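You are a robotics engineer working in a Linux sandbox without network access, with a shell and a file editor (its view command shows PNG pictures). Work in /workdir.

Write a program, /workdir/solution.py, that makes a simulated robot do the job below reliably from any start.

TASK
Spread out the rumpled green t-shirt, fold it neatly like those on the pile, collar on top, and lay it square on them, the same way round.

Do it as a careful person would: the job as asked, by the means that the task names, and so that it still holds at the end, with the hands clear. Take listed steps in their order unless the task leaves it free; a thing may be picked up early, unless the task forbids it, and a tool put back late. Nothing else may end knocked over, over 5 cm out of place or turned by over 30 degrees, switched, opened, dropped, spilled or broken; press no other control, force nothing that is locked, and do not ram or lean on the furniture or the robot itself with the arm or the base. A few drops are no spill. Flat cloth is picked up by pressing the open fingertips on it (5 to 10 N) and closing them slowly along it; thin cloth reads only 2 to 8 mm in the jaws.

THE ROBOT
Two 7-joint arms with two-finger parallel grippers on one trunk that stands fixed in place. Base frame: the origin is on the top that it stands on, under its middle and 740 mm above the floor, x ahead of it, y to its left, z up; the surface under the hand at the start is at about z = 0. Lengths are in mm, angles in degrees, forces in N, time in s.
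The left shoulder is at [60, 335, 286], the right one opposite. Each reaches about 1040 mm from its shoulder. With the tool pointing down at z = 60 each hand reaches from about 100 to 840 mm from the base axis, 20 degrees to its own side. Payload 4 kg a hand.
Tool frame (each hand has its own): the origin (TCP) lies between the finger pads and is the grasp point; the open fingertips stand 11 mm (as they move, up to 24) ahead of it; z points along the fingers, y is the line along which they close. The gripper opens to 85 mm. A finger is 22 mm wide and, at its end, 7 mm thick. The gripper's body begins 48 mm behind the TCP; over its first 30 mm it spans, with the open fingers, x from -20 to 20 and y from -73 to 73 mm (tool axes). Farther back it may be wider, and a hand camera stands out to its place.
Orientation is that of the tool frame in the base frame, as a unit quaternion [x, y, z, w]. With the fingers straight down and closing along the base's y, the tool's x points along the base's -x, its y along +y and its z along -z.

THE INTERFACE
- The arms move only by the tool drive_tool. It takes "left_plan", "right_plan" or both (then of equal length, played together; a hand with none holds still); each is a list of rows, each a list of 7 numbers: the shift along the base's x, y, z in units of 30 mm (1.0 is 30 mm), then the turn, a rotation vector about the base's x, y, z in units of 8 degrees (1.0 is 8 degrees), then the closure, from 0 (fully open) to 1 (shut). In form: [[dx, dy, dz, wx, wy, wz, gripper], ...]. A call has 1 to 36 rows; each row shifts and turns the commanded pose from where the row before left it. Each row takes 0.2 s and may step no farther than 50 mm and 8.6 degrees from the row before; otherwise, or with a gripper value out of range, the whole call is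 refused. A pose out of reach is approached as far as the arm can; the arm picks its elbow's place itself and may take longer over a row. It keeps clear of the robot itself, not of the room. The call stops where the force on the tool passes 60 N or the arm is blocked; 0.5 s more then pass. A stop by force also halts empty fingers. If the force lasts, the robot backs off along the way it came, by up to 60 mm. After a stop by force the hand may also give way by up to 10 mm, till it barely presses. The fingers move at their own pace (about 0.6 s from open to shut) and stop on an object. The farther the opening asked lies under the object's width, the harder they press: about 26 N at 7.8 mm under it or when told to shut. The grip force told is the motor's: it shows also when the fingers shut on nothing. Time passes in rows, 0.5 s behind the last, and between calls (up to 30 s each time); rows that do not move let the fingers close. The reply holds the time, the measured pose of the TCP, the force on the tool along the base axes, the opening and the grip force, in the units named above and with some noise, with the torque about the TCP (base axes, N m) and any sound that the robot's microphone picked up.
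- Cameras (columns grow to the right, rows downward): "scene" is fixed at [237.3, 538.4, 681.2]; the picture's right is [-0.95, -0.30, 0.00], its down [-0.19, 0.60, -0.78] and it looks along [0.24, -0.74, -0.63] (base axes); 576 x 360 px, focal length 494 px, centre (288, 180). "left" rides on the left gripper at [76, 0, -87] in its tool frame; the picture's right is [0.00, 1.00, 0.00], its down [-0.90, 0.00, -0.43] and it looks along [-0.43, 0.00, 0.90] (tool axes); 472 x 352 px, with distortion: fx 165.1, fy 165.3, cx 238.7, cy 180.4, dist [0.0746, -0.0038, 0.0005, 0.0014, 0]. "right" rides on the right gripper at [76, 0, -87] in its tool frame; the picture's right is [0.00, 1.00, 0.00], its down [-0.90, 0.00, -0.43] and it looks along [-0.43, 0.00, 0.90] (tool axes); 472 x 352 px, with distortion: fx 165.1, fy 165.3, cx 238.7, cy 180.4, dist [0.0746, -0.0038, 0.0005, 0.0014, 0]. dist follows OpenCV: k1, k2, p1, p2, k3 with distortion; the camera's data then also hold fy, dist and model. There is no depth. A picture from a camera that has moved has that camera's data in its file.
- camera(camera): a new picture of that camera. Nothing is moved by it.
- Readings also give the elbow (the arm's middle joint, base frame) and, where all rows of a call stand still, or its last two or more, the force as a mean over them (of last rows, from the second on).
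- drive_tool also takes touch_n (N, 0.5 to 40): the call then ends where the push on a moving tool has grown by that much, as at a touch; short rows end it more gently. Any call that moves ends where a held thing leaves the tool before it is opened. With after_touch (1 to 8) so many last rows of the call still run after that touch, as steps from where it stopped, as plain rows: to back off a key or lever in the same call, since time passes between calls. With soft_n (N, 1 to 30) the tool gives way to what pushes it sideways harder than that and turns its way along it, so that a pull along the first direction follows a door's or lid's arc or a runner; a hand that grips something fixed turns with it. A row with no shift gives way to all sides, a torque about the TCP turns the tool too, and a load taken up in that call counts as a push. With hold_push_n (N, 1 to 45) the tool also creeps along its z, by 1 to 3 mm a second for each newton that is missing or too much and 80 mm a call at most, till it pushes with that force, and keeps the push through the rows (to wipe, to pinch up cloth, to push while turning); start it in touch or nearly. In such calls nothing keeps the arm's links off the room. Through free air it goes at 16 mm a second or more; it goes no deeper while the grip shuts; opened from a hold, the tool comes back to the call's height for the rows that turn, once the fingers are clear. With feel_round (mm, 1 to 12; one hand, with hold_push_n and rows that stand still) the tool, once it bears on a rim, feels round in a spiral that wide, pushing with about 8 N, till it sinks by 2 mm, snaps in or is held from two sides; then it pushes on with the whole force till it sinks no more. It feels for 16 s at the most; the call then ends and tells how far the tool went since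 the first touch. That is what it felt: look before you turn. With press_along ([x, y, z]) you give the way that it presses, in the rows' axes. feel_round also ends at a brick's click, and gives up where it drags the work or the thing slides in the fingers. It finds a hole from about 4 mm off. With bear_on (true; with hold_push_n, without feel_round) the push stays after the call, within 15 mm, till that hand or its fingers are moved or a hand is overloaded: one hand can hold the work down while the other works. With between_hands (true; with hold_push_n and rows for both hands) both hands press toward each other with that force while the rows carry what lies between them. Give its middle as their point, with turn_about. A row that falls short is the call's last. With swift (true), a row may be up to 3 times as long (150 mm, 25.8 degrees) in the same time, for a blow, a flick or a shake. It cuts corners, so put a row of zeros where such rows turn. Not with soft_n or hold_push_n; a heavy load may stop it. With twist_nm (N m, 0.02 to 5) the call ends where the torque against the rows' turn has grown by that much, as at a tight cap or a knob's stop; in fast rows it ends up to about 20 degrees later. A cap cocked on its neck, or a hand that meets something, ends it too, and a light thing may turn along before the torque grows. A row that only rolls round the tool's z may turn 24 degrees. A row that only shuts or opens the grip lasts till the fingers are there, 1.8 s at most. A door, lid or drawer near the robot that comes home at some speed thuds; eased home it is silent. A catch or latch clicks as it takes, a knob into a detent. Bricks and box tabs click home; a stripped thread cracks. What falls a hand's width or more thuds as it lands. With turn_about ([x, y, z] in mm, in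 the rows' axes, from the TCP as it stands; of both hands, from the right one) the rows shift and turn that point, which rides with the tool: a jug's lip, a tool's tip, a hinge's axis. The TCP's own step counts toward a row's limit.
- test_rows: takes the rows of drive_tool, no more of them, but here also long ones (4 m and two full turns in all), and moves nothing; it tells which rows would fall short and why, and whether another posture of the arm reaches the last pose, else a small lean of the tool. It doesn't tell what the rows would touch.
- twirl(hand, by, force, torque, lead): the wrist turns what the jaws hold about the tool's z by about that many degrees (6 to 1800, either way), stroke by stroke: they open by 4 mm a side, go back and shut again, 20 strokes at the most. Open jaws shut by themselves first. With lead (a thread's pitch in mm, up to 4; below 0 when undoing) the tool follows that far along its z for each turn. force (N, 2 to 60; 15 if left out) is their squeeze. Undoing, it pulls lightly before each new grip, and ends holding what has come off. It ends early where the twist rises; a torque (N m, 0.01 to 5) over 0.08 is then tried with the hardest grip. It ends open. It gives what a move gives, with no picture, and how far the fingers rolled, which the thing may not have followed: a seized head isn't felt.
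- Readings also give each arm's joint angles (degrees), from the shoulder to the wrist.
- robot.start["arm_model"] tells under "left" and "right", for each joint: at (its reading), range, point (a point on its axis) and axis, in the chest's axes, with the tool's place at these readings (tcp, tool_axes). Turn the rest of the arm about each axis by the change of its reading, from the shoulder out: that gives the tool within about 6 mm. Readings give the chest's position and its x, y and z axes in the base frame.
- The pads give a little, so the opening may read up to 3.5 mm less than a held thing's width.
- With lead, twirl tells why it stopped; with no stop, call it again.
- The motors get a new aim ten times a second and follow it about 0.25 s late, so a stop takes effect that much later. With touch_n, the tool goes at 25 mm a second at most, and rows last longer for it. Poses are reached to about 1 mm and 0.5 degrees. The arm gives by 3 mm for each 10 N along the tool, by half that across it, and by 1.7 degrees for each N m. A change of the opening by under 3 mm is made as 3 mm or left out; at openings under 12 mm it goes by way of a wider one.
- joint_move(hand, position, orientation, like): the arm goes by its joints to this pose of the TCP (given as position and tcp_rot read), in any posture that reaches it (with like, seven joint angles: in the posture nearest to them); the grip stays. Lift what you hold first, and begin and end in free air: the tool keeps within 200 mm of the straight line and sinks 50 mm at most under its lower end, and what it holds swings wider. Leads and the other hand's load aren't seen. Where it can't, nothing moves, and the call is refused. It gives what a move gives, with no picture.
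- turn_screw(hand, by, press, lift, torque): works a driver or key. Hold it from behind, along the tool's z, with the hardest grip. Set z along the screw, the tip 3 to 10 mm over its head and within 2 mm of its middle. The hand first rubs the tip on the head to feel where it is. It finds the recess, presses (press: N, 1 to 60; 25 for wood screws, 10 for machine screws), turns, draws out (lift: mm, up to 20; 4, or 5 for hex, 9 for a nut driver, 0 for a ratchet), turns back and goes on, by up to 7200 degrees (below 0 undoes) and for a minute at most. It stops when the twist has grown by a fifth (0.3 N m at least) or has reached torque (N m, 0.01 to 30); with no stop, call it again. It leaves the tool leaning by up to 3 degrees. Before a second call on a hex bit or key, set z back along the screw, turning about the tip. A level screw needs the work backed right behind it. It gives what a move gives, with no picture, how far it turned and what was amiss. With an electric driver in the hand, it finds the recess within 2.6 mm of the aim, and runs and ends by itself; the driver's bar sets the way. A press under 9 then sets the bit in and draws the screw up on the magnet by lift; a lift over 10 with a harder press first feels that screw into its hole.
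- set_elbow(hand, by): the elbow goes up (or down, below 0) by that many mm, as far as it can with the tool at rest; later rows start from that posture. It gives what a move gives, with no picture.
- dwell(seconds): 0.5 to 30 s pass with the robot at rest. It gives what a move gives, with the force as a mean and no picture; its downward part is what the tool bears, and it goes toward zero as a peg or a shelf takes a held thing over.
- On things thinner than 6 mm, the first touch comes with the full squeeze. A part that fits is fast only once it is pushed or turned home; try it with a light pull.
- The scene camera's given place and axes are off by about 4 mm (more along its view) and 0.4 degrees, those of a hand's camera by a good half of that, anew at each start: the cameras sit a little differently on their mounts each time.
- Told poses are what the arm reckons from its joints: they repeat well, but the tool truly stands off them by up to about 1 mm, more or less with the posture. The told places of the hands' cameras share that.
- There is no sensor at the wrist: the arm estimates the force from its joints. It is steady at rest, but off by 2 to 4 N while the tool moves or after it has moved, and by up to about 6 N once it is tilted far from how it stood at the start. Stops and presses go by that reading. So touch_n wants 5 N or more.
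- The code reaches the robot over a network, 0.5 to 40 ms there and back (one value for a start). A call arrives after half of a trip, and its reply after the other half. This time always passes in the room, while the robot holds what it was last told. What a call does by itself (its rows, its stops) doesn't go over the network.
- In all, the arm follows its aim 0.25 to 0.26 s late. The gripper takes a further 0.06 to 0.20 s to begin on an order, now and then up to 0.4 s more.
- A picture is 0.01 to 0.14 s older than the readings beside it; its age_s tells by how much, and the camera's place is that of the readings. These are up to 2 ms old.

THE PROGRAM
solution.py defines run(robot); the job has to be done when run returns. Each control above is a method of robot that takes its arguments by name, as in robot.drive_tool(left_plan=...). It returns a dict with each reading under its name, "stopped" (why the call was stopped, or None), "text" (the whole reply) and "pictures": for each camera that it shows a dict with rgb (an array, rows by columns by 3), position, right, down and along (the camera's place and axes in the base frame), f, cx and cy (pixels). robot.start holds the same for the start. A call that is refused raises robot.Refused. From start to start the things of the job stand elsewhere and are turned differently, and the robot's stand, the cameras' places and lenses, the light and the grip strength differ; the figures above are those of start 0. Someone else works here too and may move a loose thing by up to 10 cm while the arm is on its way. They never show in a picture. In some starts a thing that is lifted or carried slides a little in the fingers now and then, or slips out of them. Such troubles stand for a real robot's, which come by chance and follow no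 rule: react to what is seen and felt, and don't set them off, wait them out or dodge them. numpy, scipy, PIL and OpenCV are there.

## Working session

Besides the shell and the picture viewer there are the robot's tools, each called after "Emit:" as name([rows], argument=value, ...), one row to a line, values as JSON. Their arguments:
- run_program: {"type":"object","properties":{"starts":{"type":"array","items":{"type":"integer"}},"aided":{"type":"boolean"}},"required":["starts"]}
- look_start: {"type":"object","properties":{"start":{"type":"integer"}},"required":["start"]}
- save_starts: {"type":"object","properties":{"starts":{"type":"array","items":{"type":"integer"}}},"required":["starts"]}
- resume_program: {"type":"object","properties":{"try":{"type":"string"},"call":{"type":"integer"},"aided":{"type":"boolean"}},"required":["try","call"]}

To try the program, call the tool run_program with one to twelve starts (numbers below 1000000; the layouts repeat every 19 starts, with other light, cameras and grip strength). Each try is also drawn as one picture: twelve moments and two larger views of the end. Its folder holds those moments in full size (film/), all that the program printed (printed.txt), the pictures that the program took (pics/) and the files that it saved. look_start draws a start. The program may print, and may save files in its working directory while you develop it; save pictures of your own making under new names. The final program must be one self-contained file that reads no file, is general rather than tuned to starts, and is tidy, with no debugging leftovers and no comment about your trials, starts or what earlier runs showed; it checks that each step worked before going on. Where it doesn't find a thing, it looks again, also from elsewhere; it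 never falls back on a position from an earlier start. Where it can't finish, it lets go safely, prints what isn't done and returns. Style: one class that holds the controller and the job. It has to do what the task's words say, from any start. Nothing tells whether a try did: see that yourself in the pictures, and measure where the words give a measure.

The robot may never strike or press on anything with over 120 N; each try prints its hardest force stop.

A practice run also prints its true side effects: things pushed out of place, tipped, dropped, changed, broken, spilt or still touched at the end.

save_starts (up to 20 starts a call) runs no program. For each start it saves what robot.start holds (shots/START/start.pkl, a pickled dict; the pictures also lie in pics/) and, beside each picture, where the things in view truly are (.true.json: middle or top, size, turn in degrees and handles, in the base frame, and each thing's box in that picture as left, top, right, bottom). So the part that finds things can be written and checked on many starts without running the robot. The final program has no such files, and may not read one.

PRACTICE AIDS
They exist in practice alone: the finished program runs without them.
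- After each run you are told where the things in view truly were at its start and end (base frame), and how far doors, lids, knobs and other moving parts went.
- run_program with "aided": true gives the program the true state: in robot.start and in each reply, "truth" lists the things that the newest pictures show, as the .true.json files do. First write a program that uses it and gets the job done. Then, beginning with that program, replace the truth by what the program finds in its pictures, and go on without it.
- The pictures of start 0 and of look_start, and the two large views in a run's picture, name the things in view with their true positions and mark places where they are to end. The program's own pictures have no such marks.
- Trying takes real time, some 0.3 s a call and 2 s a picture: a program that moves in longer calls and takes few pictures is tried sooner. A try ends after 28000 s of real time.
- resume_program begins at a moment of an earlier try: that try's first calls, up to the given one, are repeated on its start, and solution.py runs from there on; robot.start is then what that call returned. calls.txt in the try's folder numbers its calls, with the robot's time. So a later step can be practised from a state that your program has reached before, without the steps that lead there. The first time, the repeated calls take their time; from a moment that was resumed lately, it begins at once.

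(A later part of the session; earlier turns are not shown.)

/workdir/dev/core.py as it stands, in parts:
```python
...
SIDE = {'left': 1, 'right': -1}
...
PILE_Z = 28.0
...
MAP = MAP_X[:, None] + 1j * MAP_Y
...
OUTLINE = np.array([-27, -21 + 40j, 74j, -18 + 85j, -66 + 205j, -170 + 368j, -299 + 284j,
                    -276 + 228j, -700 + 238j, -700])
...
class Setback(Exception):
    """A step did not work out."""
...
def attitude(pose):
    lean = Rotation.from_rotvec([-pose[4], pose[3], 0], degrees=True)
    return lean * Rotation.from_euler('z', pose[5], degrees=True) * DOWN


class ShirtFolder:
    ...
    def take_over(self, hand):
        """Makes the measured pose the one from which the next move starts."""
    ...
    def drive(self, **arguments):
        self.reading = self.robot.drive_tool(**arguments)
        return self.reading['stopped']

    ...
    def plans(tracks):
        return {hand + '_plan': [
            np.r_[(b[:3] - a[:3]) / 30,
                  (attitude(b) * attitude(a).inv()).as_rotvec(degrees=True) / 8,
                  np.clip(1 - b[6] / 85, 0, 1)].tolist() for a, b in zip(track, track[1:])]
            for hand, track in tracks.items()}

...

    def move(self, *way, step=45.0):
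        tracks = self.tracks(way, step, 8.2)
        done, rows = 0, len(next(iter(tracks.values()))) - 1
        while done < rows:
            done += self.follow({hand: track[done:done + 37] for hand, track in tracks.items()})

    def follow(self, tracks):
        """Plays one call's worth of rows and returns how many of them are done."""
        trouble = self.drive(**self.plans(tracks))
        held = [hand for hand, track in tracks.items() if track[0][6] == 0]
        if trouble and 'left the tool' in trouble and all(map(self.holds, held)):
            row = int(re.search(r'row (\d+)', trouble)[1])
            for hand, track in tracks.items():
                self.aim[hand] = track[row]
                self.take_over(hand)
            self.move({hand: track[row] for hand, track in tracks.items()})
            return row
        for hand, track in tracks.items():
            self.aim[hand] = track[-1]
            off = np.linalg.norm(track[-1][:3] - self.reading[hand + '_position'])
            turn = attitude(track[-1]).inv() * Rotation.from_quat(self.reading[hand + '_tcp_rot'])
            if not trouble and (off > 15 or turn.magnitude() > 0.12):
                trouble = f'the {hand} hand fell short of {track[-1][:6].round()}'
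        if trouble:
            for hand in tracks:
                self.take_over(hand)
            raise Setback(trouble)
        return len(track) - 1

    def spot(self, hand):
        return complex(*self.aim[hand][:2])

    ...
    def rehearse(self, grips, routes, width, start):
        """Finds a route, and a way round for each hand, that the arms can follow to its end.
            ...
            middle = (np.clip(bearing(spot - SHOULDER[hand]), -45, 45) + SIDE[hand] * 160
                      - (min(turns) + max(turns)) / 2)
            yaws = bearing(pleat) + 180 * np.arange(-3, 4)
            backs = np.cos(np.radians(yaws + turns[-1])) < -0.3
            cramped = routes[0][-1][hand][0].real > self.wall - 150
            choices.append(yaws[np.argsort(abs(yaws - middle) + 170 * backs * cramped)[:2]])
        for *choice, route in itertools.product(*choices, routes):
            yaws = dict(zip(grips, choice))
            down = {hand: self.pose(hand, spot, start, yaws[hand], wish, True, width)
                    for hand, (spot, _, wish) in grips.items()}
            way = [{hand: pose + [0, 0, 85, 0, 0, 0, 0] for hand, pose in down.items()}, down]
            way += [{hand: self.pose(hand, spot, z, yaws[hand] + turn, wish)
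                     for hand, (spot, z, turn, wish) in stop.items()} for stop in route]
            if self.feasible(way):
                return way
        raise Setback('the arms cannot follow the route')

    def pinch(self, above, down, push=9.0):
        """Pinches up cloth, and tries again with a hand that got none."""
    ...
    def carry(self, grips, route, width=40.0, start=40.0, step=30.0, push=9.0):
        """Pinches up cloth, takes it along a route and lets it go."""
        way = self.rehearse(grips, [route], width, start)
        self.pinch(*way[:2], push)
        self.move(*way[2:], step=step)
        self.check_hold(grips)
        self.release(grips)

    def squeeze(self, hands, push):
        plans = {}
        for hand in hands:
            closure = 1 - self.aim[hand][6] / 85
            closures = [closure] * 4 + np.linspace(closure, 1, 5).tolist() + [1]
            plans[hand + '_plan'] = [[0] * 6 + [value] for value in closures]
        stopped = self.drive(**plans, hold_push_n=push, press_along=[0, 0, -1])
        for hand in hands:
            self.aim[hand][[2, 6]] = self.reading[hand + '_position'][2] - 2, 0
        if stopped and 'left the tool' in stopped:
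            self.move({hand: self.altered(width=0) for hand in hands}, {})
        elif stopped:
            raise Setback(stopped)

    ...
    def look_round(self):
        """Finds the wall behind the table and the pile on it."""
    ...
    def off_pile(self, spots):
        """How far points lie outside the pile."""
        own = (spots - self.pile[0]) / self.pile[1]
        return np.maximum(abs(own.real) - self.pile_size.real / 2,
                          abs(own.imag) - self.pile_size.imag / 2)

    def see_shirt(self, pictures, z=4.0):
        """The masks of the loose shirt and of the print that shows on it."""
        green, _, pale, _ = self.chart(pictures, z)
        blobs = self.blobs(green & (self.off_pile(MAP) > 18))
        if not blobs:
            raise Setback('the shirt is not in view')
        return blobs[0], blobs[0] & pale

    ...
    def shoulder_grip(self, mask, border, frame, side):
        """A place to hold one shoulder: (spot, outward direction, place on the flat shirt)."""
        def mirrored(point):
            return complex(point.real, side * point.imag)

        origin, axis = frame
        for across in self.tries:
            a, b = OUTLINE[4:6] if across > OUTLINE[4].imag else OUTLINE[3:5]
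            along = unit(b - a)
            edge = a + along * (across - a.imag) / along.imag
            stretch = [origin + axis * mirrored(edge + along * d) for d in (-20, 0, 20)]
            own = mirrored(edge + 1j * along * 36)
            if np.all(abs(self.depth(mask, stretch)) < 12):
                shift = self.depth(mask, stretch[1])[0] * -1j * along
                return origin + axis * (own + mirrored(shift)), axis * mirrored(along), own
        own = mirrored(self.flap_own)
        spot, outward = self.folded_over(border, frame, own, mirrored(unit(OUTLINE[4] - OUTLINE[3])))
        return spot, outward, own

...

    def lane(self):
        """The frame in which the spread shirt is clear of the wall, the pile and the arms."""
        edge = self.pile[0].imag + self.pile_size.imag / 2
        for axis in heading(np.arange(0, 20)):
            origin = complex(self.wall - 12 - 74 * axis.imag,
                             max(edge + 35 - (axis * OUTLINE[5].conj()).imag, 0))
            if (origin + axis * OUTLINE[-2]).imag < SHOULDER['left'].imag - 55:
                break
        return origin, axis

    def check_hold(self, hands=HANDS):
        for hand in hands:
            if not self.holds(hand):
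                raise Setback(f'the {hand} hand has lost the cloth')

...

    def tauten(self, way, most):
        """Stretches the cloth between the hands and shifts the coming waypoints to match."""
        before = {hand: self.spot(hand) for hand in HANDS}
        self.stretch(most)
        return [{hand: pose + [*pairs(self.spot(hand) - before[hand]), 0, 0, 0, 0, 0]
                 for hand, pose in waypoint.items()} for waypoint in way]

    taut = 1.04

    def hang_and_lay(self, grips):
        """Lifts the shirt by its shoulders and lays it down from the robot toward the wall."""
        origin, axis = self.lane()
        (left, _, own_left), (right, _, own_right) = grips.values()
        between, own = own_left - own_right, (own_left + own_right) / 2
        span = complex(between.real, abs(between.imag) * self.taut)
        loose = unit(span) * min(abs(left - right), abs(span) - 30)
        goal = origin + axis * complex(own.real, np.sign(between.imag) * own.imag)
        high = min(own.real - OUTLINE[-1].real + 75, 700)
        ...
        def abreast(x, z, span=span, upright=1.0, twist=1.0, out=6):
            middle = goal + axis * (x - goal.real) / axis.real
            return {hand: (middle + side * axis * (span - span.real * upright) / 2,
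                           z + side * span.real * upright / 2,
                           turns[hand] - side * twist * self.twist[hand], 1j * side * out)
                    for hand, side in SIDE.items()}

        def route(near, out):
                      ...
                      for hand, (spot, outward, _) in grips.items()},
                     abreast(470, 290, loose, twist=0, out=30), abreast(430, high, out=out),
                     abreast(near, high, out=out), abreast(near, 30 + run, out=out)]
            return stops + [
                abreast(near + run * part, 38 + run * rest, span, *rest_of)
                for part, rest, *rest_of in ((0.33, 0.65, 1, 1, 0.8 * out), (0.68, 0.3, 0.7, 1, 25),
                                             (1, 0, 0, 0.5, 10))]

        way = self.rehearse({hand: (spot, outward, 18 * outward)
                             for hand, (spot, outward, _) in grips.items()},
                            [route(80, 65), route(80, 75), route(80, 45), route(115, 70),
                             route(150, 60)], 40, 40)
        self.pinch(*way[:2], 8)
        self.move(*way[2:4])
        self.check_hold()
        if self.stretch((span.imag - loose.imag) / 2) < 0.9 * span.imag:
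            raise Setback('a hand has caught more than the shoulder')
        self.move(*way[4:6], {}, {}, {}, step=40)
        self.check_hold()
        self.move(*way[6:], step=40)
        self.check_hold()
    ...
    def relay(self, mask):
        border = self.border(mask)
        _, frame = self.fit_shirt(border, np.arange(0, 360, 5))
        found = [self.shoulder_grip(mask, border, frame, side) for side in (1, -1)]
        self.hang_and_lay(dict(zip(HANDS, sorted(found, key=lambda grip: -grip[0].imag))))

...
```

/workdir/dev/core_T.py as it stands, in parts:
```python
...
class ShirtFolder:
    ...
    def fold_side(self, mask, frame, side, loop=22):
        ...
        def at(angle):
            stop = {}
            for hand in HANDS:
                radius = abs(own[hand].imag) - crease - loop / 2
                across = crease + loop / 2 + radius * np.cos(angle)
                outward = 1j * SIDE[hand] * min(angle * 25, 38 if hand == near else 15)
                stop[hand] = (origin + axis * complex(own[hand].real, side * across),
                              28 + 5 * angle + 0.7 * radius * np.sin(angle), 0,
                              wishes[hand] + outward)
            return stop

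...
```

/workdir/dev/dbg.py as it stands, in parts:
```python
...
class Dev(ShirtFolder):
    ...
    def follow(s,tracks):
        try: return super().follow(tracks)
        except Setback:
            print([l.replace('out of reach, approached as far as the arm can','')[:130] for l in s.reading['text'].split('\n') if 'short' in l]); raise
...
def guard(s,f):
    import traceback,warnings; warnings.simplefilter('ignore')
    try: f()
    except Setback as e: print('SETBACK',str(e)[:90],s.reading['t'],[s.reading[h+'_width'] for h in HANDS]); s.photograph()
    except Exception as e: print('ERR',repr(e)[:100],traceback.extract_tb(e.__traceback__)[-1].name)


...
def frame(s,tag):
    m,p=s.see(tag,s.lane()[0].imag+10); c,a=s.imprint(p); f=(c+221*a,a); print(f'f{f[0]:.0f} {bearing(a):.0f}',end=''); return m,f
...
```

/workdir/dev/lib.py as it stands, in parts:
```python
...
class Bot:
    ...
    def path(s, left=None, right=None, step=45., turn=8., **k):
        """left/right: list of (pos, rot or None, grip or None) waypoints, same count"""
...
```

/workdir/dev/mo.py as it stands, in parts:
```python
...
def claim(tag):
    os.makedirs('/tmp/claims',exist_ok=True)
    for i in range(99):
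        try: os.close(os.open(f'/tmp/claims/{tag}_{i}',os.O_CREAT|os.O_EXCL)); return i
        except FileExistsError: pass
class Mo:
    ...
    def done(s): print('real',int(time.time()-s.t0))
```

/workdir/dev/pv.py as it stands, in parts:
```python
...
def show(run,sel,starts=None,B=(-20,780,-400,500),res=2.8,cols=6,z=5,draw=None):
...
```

Emit:
run_program(starts=[0,1,2,3,4,5,6,7,9,12,16,18], aided=true)

```text
start 0: the program ran to its end; ended at 22 s after 22 calls; force stops 0; side effects: show tee is still touched; picture: runs/027_start0/film.png
truly, at the start (base frame, mm): green t-shirt middle [368.0, 57.0, 9.0], its own corners (two of the hem, then the upper outer ends) [[257.0, -39.0, 10.0], [419.0, -54.0, 38.0], [339.0, -225.0, 1.0], [268.0, 67.0, 7.0]], the middle of its top edge [598.0, 60.0, 2.0], 39% lying open; folded green t-shirt middle [345.0, -491.0, 29.0], turned -89.0 degrees; folded green t-shirt middle [363.0, -498.0, 9.0], turned -91.0 degrees
truly, at the end (base frame, mm): green t-shirt middle [399.0, 31.0, 32.0], its own corners (two of the hem, then the upper outer ends) [[302.0, -73.0, 11.0], [457.0, -41.0, 33.0], [404.0, -165.0, 6.0], [388.0, 32.0, 21.0]], the middle of its top edge [506.0, -13.0, 115.0], 28% lying open; folded green t-shirt middle [345.0, -491.0, 29.0], turned -89.0 degrees; folded green t-shirt middle [363.0, -498.0, 9.0], turned -91.0 degrees
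v 2  p 3.7 2.7[]
SETBACK stopped in row 10 (right hand): the held thing left the tool; the commanded pose is now th 21.8 [3.7, 0.0]

start 1: the program ran to its end; ended at 98 s after 37 calls; force stops 0; side effects: show tee is still touched; picture: runs/027_start1/film.png
truly, at the start (base frame, mm): green t-shirt middle [357.0, -19.0, 9.0], its own corners (two of the hem, then the upper outer ends) [[294.0, -151.0, 10.0], [449.0, -99.0, 38.0], [445.0, -288.0, 1.0], [262.0, -50.0, 7.0]], the middle of its top edge [566.0, 78.0, 2.0], 39% lying open; folded green t-shirt middle [395.0, -491.0, 29.0], turned -89.0 degrees; folded green t-shirt middle [413.0, -498.0, 9.0], turned -91.0 degrees
truly, at the end (base frame, mm): green t-shirt middle [429.0, 123.0, 8.0], its own corners (two of the hem, then the upper outer ends) [[86.0, 291.0, 7.0], [438.0, 317.0, 1.0], [508.0, 54.0, 7.0], [207.0, -136.0, 17.0]], the middle of its top edge [584.0, -118.0, 2.0], 67% lying open
v 7  p 1.2 p 4.0 B0 t36 o0.47 z76| tip err (-3+31j) p 4.4 B1 t61 o0.35 z55|  p 4.8 4.0 st359>386  lay t98 o0.67 z38|

start 2: the program ran to its end; ended at 26 s after 17 calls; force stops 0; side effects: none; picture: runs/027_start2/film.png
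truly, at the start (base frame, mm): green t-shirt middle [388.0, 4.0, 9.0], its own corners (two of the hem, then the upper outer ends) [[342.0, -135.0, 10.0], [489.0, -65.0, 38.0], [507.0, -253.0, 1.0], [298.0, -38.0, 7.0]], the middle of its top edge [585.0, 124.0, 2.0], 39% lying open; folded green t-shirt middle [395.0, -491.0, 29.0], turned -89.0 degrees; folded green t-shirt middle [413.0, -498.0, 9.0], turned -91.0 degrees
truly, at the end (base frame, mm): green t-shirt middle [388.0, 4.0, 9.0], its own corners (two of the hem, then the upper outer ends) [[342.0, -135.0, 10.0], [489.0, -65.0, 38.0], [507.0, -253.0, 1.0], [298.0, -38.0, 7.0]], the middle of its top edge [585.0, 124.0, 2.0], 39% lying open; folded green t-shirt middle [395.0, -491.0, 29.0], turned -89.0 degrees; folded green t-shirt middle [413.0, -498.0, 9.0], turned -91.0 degrees
v 9  p 0.0 p 0.0 p 0.0SETBACK the fingers get no cloth 26.4 [57.6, 85.1]

start 3: the program ran to its end; ended at 25 s after 17 calls; force stops 0; side effects: none; picture: runs/027_start3/film.png
truly, at the start (base frame, mm): green t-shirt middle [306.0, -22.0, 9.0], its own corners (two of the hem, then the upper outer ends) [[229.0, -146.0, 10.0], [388.0, -112.0, 38.0], [363.0, -299.0, 1.0], [209.0, -42.0, 7.0]], the middle of its top edge [525.0, 50.0, 2.0], 39% lying open; folded green t-shirt middle [345.0, -541.0, 29.0], turned -89.0 degrees; folded green t-shirt middle [363.0, -548.0, 9.0], turned -91.0 degrees
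truly, at the end (base frame, mm): green t-shirt middle [306.0, -22.0, 9.0], its own corners (two of the hem, then the upper outer ends) [[229.0, -146.0, 10.0], [388.0, -112.0, 38.0], [363.0, -299.0, 1.0], [209.0, -42.0, 7.0]], the middle of its top edge [525.0, 50.0, 2.0], 39% lying open
v 6  p 0.0 p 0.0 p 0.0SETBACK the fingers get no cloth 25.1 [85.3, 58.1]

start 4: the program ran to its end; ended at 32 s after 17 calls; force stops 0; side effects: show tee is still touched; picture: runs/027_start4/film.png
truly, at the start (base frame, mm): green t-shirt middle [353.0, 100.0, 9.0], its own corners (two of the hem, then the upper outer ends) [[284.0, -29.0, 10.0], [441.0, 16.0, 38.0], [427.0, -173.0, 1.0], [257.0, 73.0, 7.0]], the middle of its top edge [567.0, 186.0, 2.0], 39% lying open; folded green t-shirt middle [395.0, -391.0, 29.0], turned -89.0 degrees; folded green t-shirt middle [413.0, -398.0, 9.0], turned -91.0 degrees
truly, at the end (base frame, mm): green t-shirt middle [439.0, 81.0, 109.0], its own corners (two of the hem, then the upper outer ends) [[451.0, -65.0, 38.0], [406.0, -37.0, 1.0], [537.0, -155.0, 199.0], [384.0, 218.0, 84.0]], the middle of its top edge [492.0, 145.0, 257.0], 19% lying open; folded green t-shirt middle [395.0, -391.0, 29.0], turned -89.0 degrees; folded green t-shirt middle [413.0, -398.0, 9.0], turned -91.0 degrees
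v 3  RS9 p 3.9 3.2 st295>407 SETBACK a hand has caught more than the shoulder 32.3 [3.2, 3.2]

start 5: the program ran to its end; ended at 92 s after 38 calls; force stops 0; side effects: show tee is still touched; picture: runs/027_start5/film.png
truly, at the start (base frame, mm): green t-shirt middle [390.0, -33.0, 9.0], its own corners (two of the hem, then the upper outer ends) [[303.0, -150.0, 10.0], [465.0, -130.0, 38.0], [423.0, -314.0, 1.0], [291.0, -45.0, 7.0]], the middle of its top edge [615.0, 19.0, 2.0], 39% lying open; folded green t-shirt middle [395.0, -541.0, 29.0], turned -89.0 degrees; folded green t-shirt middle [413.0, -548.0, 9.0], turned -91.0 degrees
truly, at the end (base frame, mm): green t-shirt middle [395.0, 131.0, 17.0], its own corners (two of the hem, then the upper outer ends) [[215.0, -114.0, 2.0], [387.0, -67.0, 2.0], [452.0, 176.0, 42.0], [326.0, 169.0, 1.0]], the middle of its top edge [620.0, 60.0, 2.0], 35% lying open
v 10  p 1.6 B0 t31 o0.44 z70| tip err (-76+111j) p 0.0 p 0.0 p 4.0 B1 t65 o0.35 z61|  p 1.2 3.6 p 0.0 p 0.0SETBACK the fingers get no cloth 91.5 [57.6, 3.6]

start 6: the program ran to its end; ended at 26 s after 17 calls; force stops 0; side effects: none; picture: runs/027_start6/film.png
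truly, at the start (base frame, mm): green t-shirt middle [377.0, 4.0, 9.0], its own corners (two of the hem, then the upper outer ends) [[340.0, -137.0, 10.0], [483.0, -58.0, 38.0], [513.0, -244.0, 1.0], [290.0, -44.0, 7.0]], the middle of its top edge [566.0, 137.0, 2.0], 39% lying open
truly, at the end (base frame, mm): green t-shirt middle [377.0, 4.0, 9.0], its own corners (two of the hem, then the upper outer ends) [[340.0, -137.0, 10.0], [483.0, -58.0, 38.0], [513.0, -244.0, 1.0], [290.0, -44.0, 7.0]], the middle of its top edge [566.0, 137.0, 2.0], 39% lying open
v 8  p 0.0 p 0.0 p 0.0SETBACK the fingers get no cloth 25.8 [85.1, 58.0]

start 7: the program ran to its end; ended at 48 s after 27 calls; force stops 0; side effects: none; picture: runs/027_start7/film.png
truly, at the start (base frame, mm): green t-shirt middle [379.0, 38.0, 9.0], its own corners (two of the hem, then the upper outer ends) [[282.0, -72.0, 10.0], [445.0, -65.0, 38.0], [388.0, -245.0, 1.0], [279.0, 34.0, 7.0]], the middle of its top edge [607.0, 72.0, 2.0], 39% lying open; folded green t-shirt middle [395.0, -491.0, 29.0], turned -89.0 degrees; folded green t-shirt middle [413.0, -498.0, 9.0], turned -91.0 degrees
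truly, at the end (base frame, mm): green t-shirt middle [417.0, 56.0, 6.0], its own corners (two of the hem, then the upper outer ends) [[65.0, 245.0, 11.0], [72.0, -164.0, 2.0], [606.0, -278.0, 4.0], [451.0, 262.0, 34.0]], the middle of its top edge [717.0, 83.0, 6.0], 83% lying open
v 4  p 7.9 3.3 st275>475  lay t48 o0.83 z37|

start 9: the program ran to its end; ended at 43 s after 26 calls; force stops 0; side effects: show tee is still touched; picture: runs/027_start9/film.png
truly, at the start (base frame, mm): green t-shirt middle [406.0, 117.0, 9.0], its own corners (two of the hem, then the upper outer ends) [[323.0, -4.0, 10.0], [484.0, 23.0, 38.0], [450.0, -163.0, 1.0], [307.0, 101.0, 7.0]], the middle of its top edge [628.0, 178.0, 2.0], 39% lying open; folded green t-shirt middle [395.0, -391.0, 29.0], turned -89.0 degrees
truly, at the end (base frame, mm): green t-shirt middle [70.0, 20.0, 347.0], its own corners (two of the hem, then the upper outer ends) [[102.0, 201.0, 2.0], [112.0, -159.0, 15.0], [134.0, -246.0, 493.0], [3.0, 242.0, 394.0]], the middle of its top edge [118.0, 93.0, 604.0], 14% lying open
v 0  RS9 p 3.1 2.9 st291>454 ['left hand : row 2 (row 2: joint 1, 3 at its end (1 is at the shoulder); short by 7.0 mm and 2.0 degrees)']
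SETBACK the left hand fell short of [602. 326.  38.  -0.   9. 124.] 43.0 [2.9, 2.9]

start 12: the program ran to its end; ended at 36 s after 20 calls; force stops 0; side effects: none; picture: runs/027_start12/film.png
truly, at the start (base frame, mm): green t-shirt middle [434.0, 36.0, 9.0], its own corners (two of the hem, then the upper outer ends) [[335.0, -73.0, 10.0], [499.0, -68.0, 38.0], [440.0, -248.0, 1.0], [335.0, 33.0, 7.0]], the middle of its top edge [663.0, 67.0, 2.0], 39% lying open; folded green t-shirt middle [395.0, -491.0, 29.0], turned -89.0 degrees; folded green t-shirt middle [413.0, -498.0, 9.0], turned -91.0 degrees
truly, at the end (base frame, mm): green t-shirt middle [354.0, -58.0, 16.0], its own corners (two of the hem, then the upper outer ends) [[130.0, -138.0, 2.0], [307.0, -144.0, 4.0], [440.0, -248.0, 1.0], [318.0, 11.0, 5.0]], the middle of its top edge [646.0, 63.0, 12.0], 35% lying open; folded green t-shirt middle [395.0, -491.0, 29.0], turned -89.0 degrees; folded green t-shirt middle [413.0, -498.0, 9.0], turned -91.0 degrees
v 11  p 2.9 B0 t33 o0.35 z75| tip err (341+101j)SETBACK the arms cannot follow the route 36.1 [85.2, 85.2]

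start 16: the program ran to its end; ended at 36 s after 15 calls; force stops 0; side effects: show tee is still touched; picture: runs/027_start16/film.png
truly, at the start (base frame, mm): green t-shirt middle [395.0, 64.0, 9.0], its own corners (two of the hem, then the upper outer ends) [[312.0, -57.0, 10.0], [473.0, -30.0, 38.0], [439.0, -216.0, 1.0], [296.0, 48.0, 7.0]], the middle of its top edge [617.0, 126.0, 2.0], 39% lying open; folded green t-shirt middle [345.0, -441.0, 29.0], turned -89.0 degrees; folded green t-shirt middle [363.0, -448.0, 9.0], turned -91.0 degrees
truly, at the end (base frame, mm): green t-shirt middle [79.0, 58.0, 387.0], its own corners (two of the hem, then the upper outer ends) [[78.0, 261.0, 31.0], [67.0, -143.0, 29.0], [109.0, -247.0, 499.0], [30.0, 278.0, 444.0]], the middle of its top edge [96.0, 73.0, 657.0], 11% lying open
v 5  p 2.7 2.7 st271>477 ['left hand : row 2 (row 2: joint 1, 3 at its end (1 is at the shoulder); short by 15.0 mm and 4.0 degrees)']
SETBACK the left hand fell short of [584. 292.  38.  -1.  10.  97.] 35.9 [2.4, 2.4]

start 18: the program ran to its end; ended at 42 s after 27 calls; force stops 0; side effects: none; picture: runs/027_start18/film.png
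truly, at the start (base frame, mm): green t-shirt middle [426.0, -6.0, 9.0], its own corners (two of the hem, then the upper outer ends) [[315.0, -102.0, 10.0], [477.0, -117.0, 38.0], [397.0, -288.0, 1.0], [326.0, 4.0, 7.0]], the middle of its top edge [656.0, -3.0, 2.0], 39% lying open; folded green t-shirt middle [395.0, -541.0, 29.0], turned -89.0 degrees; folded green t-shirt middle [413.0, -548.0, 9.0], turned -91.0 degrees
truly, at the end (base frame, mm): green t-shirt middle [407.0, -17.0, 6.0], its own corners (two of the hem, then the upper outer ends) [[59.0, 223.0, 10.0], [97.0, -201.0, 2.0], [582.0, -346.0, 1.0], [446.0, 208.0, 20.0]], the middle of its top edge [711.0, 2.0, 2.0], 81% lying open
v 1  p 3.1 2.4 st292>455  lay t42 o0.81 z41|
```

```bash
cd /workdir/dev; python -c "
from pv import *
show('027',[2,3,4],starts=[1,5,7,12,18],B=(-30,780,-390,450),res=2.0,cols=4)
"
```

```text
(no output)
```

View /workdir/dev/a.png

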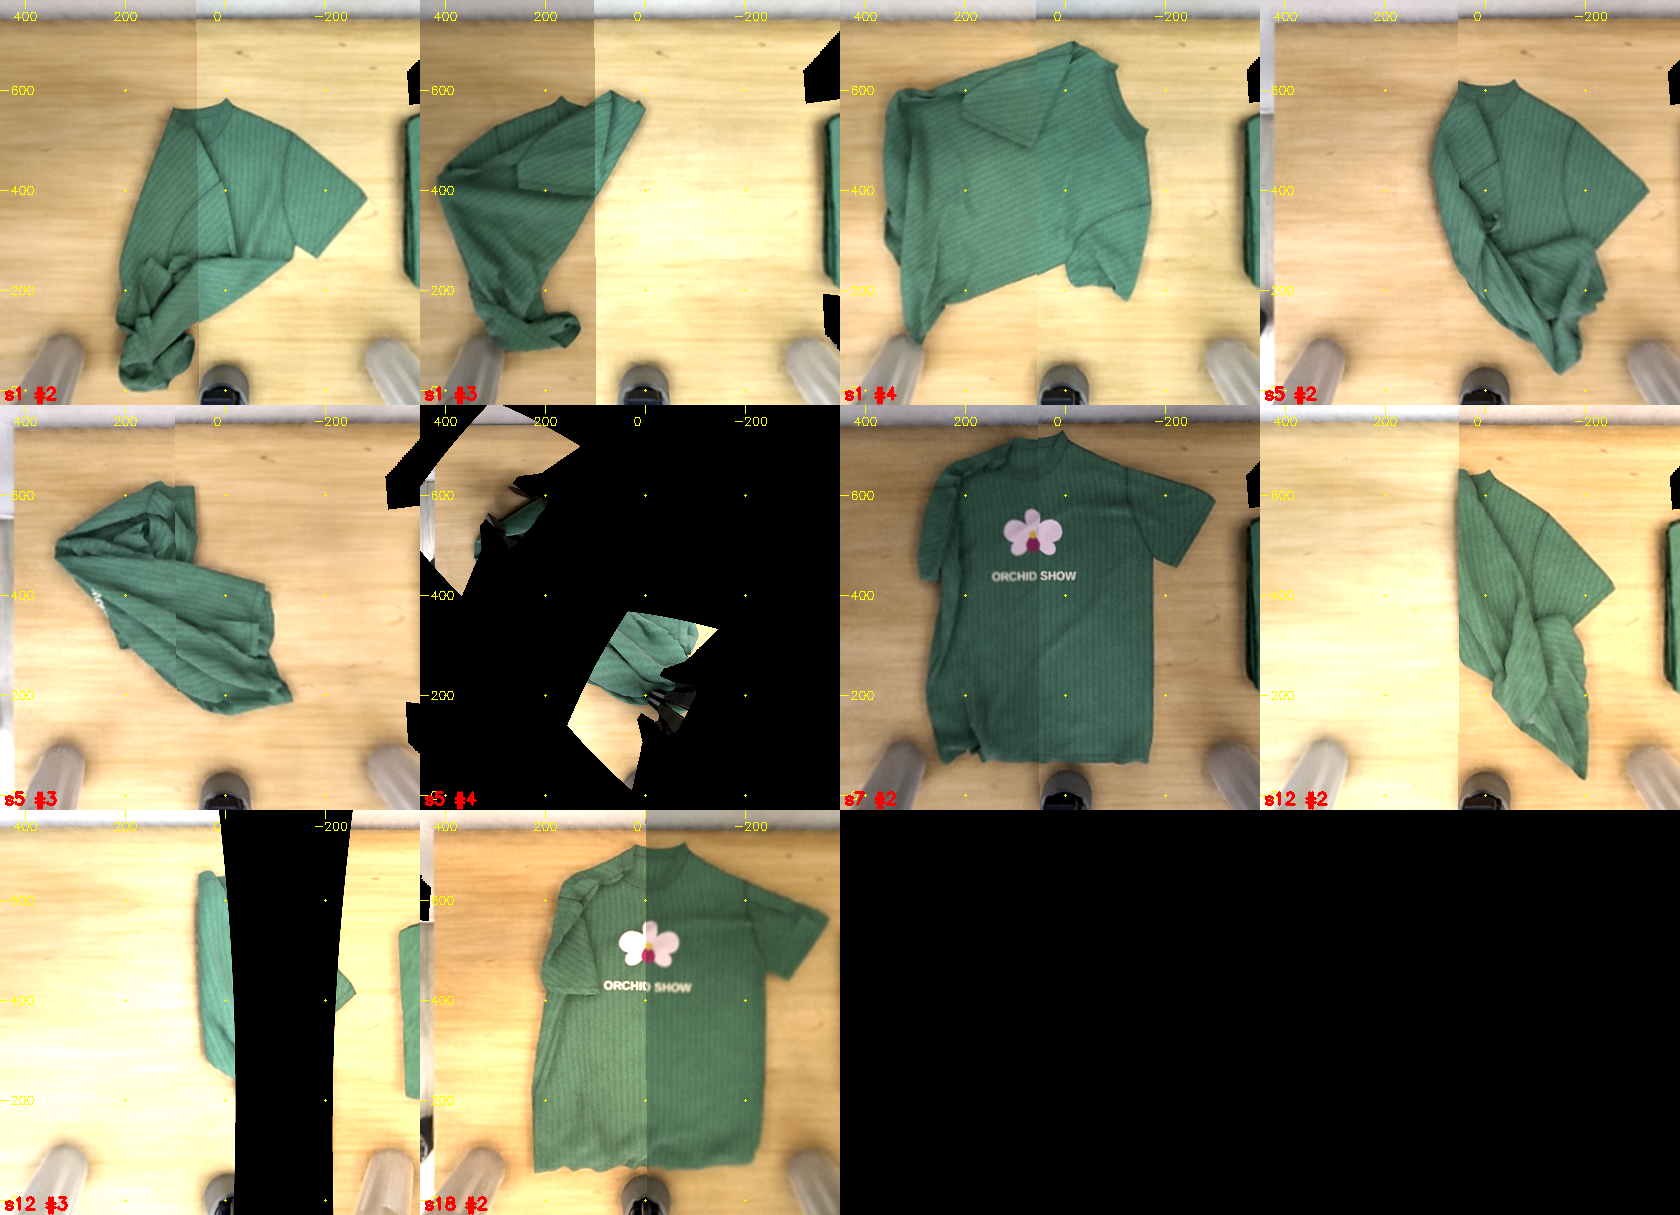

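```bash
cd /workdir/runs; grep -l "left the tool" */printed.txt | sed 's/.printed.txt//' | tr '\n' ' '; echo; grep -ho "row [0-9]* ([a-z]* hand): the held thing left" */printed.txt | sort | uniq -c; ls 027_start0; tail -15 027_start0/calls.txt | cut -c1-200; cat 027_start9/calls.txt | tail -5 | cut -c1-300
```

```text
005_start5 007_start133 007_start38 009_start11 010_start5 010_start6 010_start7 017_start12 017_start4 021_start0 021_start7 027_start0 
      1 row 10 (right hand): the held thing left
      1 row 2 (right hand): the held thing left
      2 row 3 (right hand): the held thing left
      3 row 4 (left hand): the held thing left
      1 row 4 (right hand): the held thing left
      2 row 7 (right hand): the held thing left
      2 row 8 (right hand): the held thing left
calls.txt
film
film.png
pics
printed.txt
solution.py
8 6.4 s test_rows
9 6.4 s test_rows
10 6.5 s test_rows
11 6.5 s test_rows
12 6.6 s test_rows
13 6.6 s test_rows
14 6.7 s test_rows
15 6.7 s test_rows
16 6.8 s test_rows
17 6.8 s test_rows
18 11.0 s drive_tool
19 19.0 s drive_tool
20 21.8 s drive_tool
21 21.9 s camera
22 21.9 s camera
22 36.5 s drive_tool
23 42.1 s drive_tool
24 43.0 s drive_tool
25 43.0 s camera
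26 43.0 s camera
```

View /workdir/runs/027_start18/film.png

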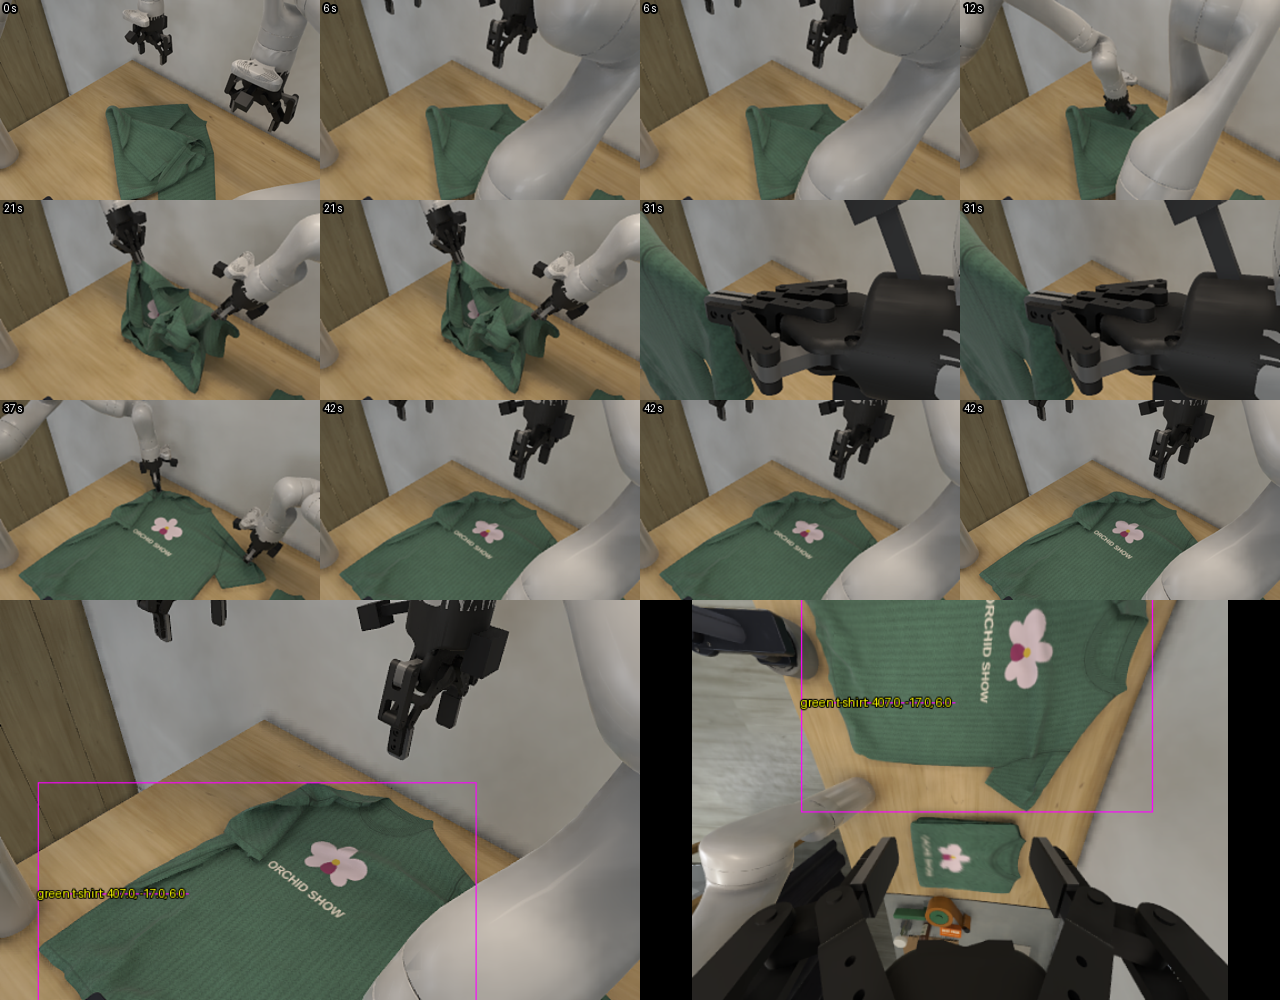

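```bash
cat > /workdir/solution.py <<'E'
import sys; sys.path.insert(0,'/workdir/dev')
from dbg import *
def run(robot):
    r=robot.drive_tool(left_plan=[[0,0,1.5,0,0,0,0]]*8+[[-1.5,0.6,0,0,0,0,0]]*12,right_plan=[[0,0,.3,0,0,0,0]]*20)
    print(r['stopped'],r['text'][:700],r['left_position'],r['right_position'])
    r=robot.drive_tool(left_plan=[[1,0,0,0,0,0,0]],right_plan=[[1,0,0,0,0,0,0]]); print(r['left_position'],r['right_position'])
    for j in robot.start['arm_model']['left']['joints'] if 'joints' in robot.start['arm_model']['left'] else [robot.start['arm_model']['left']]: print(j)
E
```

```text
(no output)
```

Emit:
run_program(starts=[0], aided=true)

```text
start 0: the program ran to its end; ended at 3 s after 2 calls; force stops 0; side effects: none; picture: runs/028_start0/film.png
truly, at the start (base frame, mm): green t-shirt middle [368.0, 57.0, 9.0], its own corners (two of the hem, then the upper outer ends) [[257.0, -39.0, 10.0], [419.0, -54.0, 38.0], [339.0, -225.0, 1.0], [268.0, 67.0, 7.0]], the middle of its top edge [598.0, 60.0, 2.0], 39% lying open; folded green t-shirt middle [345.0, -491.0, 29.0], turned -89.0 degrees; folded green t-shirt middle [363.0, -498.0, 9.0], turned -91.0 degrees
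truly, at the end (base frame, mm): green t-shirt middle [368.0, 57.0, 9.0], its own corners (two of the hem, then the upper outer ends) [[257.0, -39.0, 10.0], [419.0, -54.0, 38.0], [339.0, -225.0, 1.0], [268.0, 67.0, 7.0]], the middle of its top edge [598.0, 60.0, 2.0], 39% lying open; folded green t-shirt middle [345.0, -491.0, 29.0], turned -89.0 degrees
None t: 2.3
left_position: [427.4, 169.6, 524.4]
left_tcp_rot: [-0.001, 1.0, -0.001, 0.001]
left_contact_force: [0.9, 0.9, -1.1]
left_wrist_torque: [-0.27, 0.45, -0.19]
left_width: 85.3
left_grasp_force: 0.0
left_joint angles: [15.3, 17.5, -14.7, 45.2, 5.0, 117.5, 152.9]
left_elbow: [182.0, 302.0, 688.0]
left hand out of reach, approached as far as the arm can: row 6 (row 6: joint 6 at its end (1 is at the shoulder); short by 21.0 mm and 0.0 degrees)
right_position: [484.2, -246.3, 361.3]
right_tcp_rot: [0.001, 1.0, 0.0, 0.001]
right_contact_force: [1.2, -1.3, -0.6]
right_wrist_torque: [0.1, 0.04, 0.1]
right_width: 85.3
right_grasp_force: 0.1
right_joint angles: [-27.0, 27.4, -63.5, 75.8, 24.3, 9 [427.4, 169.6, 524.4] [484.2, -246.3, 361.3]
[440.1, 169.5, 523.3] [514.3, -246.4, 360.0]
{'at': [-3.58, 18.15, -36.08, 94.64, 11.24, 70.77, 145.11], 'range': [[-175.0, 175.0], [-126.0, 126.0], [-175.0, 175.0], [2.0, 145.0], [-175.0, 175.0], [-117.0, 117.0], [-175.0, 175.0]], 'point': [[60.0, 330.0, -128.3], [59.7, 335.4, 0.0], [124.7, 345.8, 199.9], [186.8, 344.6, 401.0], [345.2, 226.7, 333.9], [427.3, 169.4, 299.2], [427.5, 169.2, 131.7]], 'axis': [[0.0, 0.0, -1.0], [-0.0625, 0.998, 0.0], [0.3109, 0.0195, 0.9502], [0.508, 0.8416, -0.1835], [0.7755, -0.5396, -0.3278], [0.5714, 0.8207, 0.0008], [0.0018, -0.0003, -1.0]], 'slides': [False, False, False, False, False, False, False], 'tcp': [427.8, 169.2, -10.3], 'tool_axes': [[-1.0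, -0.0008, -0.0018], [-0.0008, 1.0, -0.0003], [0.0018, -0.0003, -1.0]]}
```

```bash
cd /workdir/dev; python - <<'E'
s=open('core.py').read()
a=s.index("    def move(self"); b=s.index("    def spot(self")
s=s[:a]+'''    def move(self, *way, step=45.0):
        tracks = self.tracks(way, step, 8.2)
        rows = [dict(zip(tracks, poses)) for poses in zip(*tracks.values())][1:]
        while rows:
            rows = rows[self.follow(rows[:32]):]

    def follow(self, rows):
        """Plays one call's worth of rows and returns how many of them are done."""
        tracks = self.tracks(rows, 48, 8.4)
        held = [hand for hand in tracks if self.aim[hand][6] == rows[-1][hand][6] == 0]
        trouble = self.drive(**self.plans(tracks))
        early = re.search(r'(?:the arm can:|stopped in) row (\\d+)', self.reading['text'])
        total = len(next(iter(tracks.values()))) - 1
        row = int(early[1]) if early else total
        if trouble and 'left the tool' in trouble and all(map(self.holds, held)):
            trouble = None
        for hand, track in tracks.items():
            self.aim[hand] = track[row]
            off = np.linalg.norm(track[row][:3] - self.reading[hand + '_position'])
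            turn = attitude(track[row]).inv() * Rotation.from_quat(self.reading[hand + '_tcp_rot'])
            if not trouble and (off > 50 or turn.magnitude() > 0.3):
                trouble = f'the {hand} hand fell short of {track[row][:6].round()}'
            if trouble or early:
                self.take_over(hand)
        if trouble:
            raise Setback(trouble)
        return max(row - total + len(rows), 1)

'''+s[b:]
a=s.index("    def lane(self):"); b=s.index("    def check_hold")
s=s[:a]+'''    def lane(self):
        """The frame in which the shirt's body is clear of the wall and the pile."""
        edge = self.pile[0].imag + self.pile_size.imag / 2
        return complex(self.wall - 12, max(edge + OUTLINE[-2].imag + 50, 0)), 1 + 0j

'''+s[b:]
s=s.replace('''            return {hand: (middle + side * axis * (span - span.real * upright) / 2,
                           z + side * span.real * upright / 2,
                           turns[hand] - side * twist * self.twist[hand], 1j * side * out)
                    for hand, side in SIDE.items()}
''','''            stop = {}
            for hand, side in SIDE.items():
                spot = middle + side * axis * (span - span.real * upright) / 2
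                floor = PILE_Z + 50 if self.off_pile(spot) < 55 else 0
                stop[hand] = (spot, max(z + side * span.real * upright / 2, floor),
                              turns[hand] - side * twist * self.twist[hand], 1j * side * out)
            return stop
''')
s=s.replace('''        way = self.rehearse({hand: (spot, outward, 18 * outward)
                             for hand, (spot, outward, _) in grips.items()},
                            [route(80, 65), route(80, 75), route(80, 45), route(115, 70),
                             route(150, 60)], 40, 40)
        self.pinch(*way[:2], 8)''','''        apart = 18 if abs(left - right) < 230 else 0
        way = self.rehearse({hand: (spot, outward, apart * outward)
                             for hand, (spot, outward, _) in grips.items()},
                            [route(80, 65), route(80, 75), route(80, 45), route(115, 70),
                             route(150, 60)], {'left': 40, 'right': self.rw}, 40)
        self.pinch(*way[:2], 8)''')
s=s.replace("    taut = 1.04\n","    taut = 1.04\n    rw = 52\n")
s=s.replace("own = mirrored(edge + 1j * along * 36)","own = mirrored(edge + 1j * along * (self.rw / 2 + 16))")
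s=s.replace("wish, True, width)\n                    for hand, (spot, _, wish) in grips.items()}","wish, True,\n                                    width[hand] if isinstance(width, dict) else width)\n                    for hand, (spot, _, wish) in grips.items()}")
s=s.replace("closures = [closure] * 4 +","closures = [closure] * 5 +")
open('core.py','w').write(s)
s=open('dbg.py').read()
s=s.replace('''        try: return super().follow(tracks)
''','''        try:
            n=super().follow(tracks)
            for l in s.reading['text'].split('\\n'):
                if 'short by' in l: print(' ['+l[0]+re.sub(r'.*row \\d+: |at its end.*short by|degrees|the arm would meet the| mm and','',l)[:34],end='')
            if s.reading['stopped']: print(' [left]',end='')
            return n
''')
open('dbg.py','w').write(s)
E
cat > /workdir/solution.py <<'E'
import sys; sys.path.insert(0,'/workdir/dev')
from dbg import *
def run(robot):
    v=claim('i'); s=Dev(robot); print('v',v,end=' ')
    def job():
        m=s.see_shirt(s.look_round())[0]
        s.twist={'left':[-35,-60,-90][v%3],'right':0}; s.taut=[1.04,1.07][v//6]
        s.flap_own=[-86+156j,-88+178j][v//3%2]
        s.relay(m); m,f=frame(s,'lay'); P=lambda z:f[0]+f[1]*z
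        Tt=[t for t in s.lasttruth if t['name']=='green t-shirt'][0]; print(' tip',np.round((complex(*Tt['own_corners'][3][:2])-f[0])/f[1]),end='')
        own=(MAP[m]-f[0])/f[1]; edge=own.imag[abs(own.real+250)<8].max()
        w,ins,push=[(40,8,8),(30,15,6),(45,20,7),(40,0,8)][v%4]
        g=complex(-250,edge-ins); goal=-164+335j
        s.carry({'left':(P(g),f[1],0)},[{'left':(P(g+5+15j),70,0,0)},{'left':(P((g+goal)/2-18+18j),75,-30,0)},{'left':(P(goal+8j),42,-57,0)}],w,45,25,push)
        frame(s,'slv')
    guard(s,job)
E
```

```text
(no output)
```

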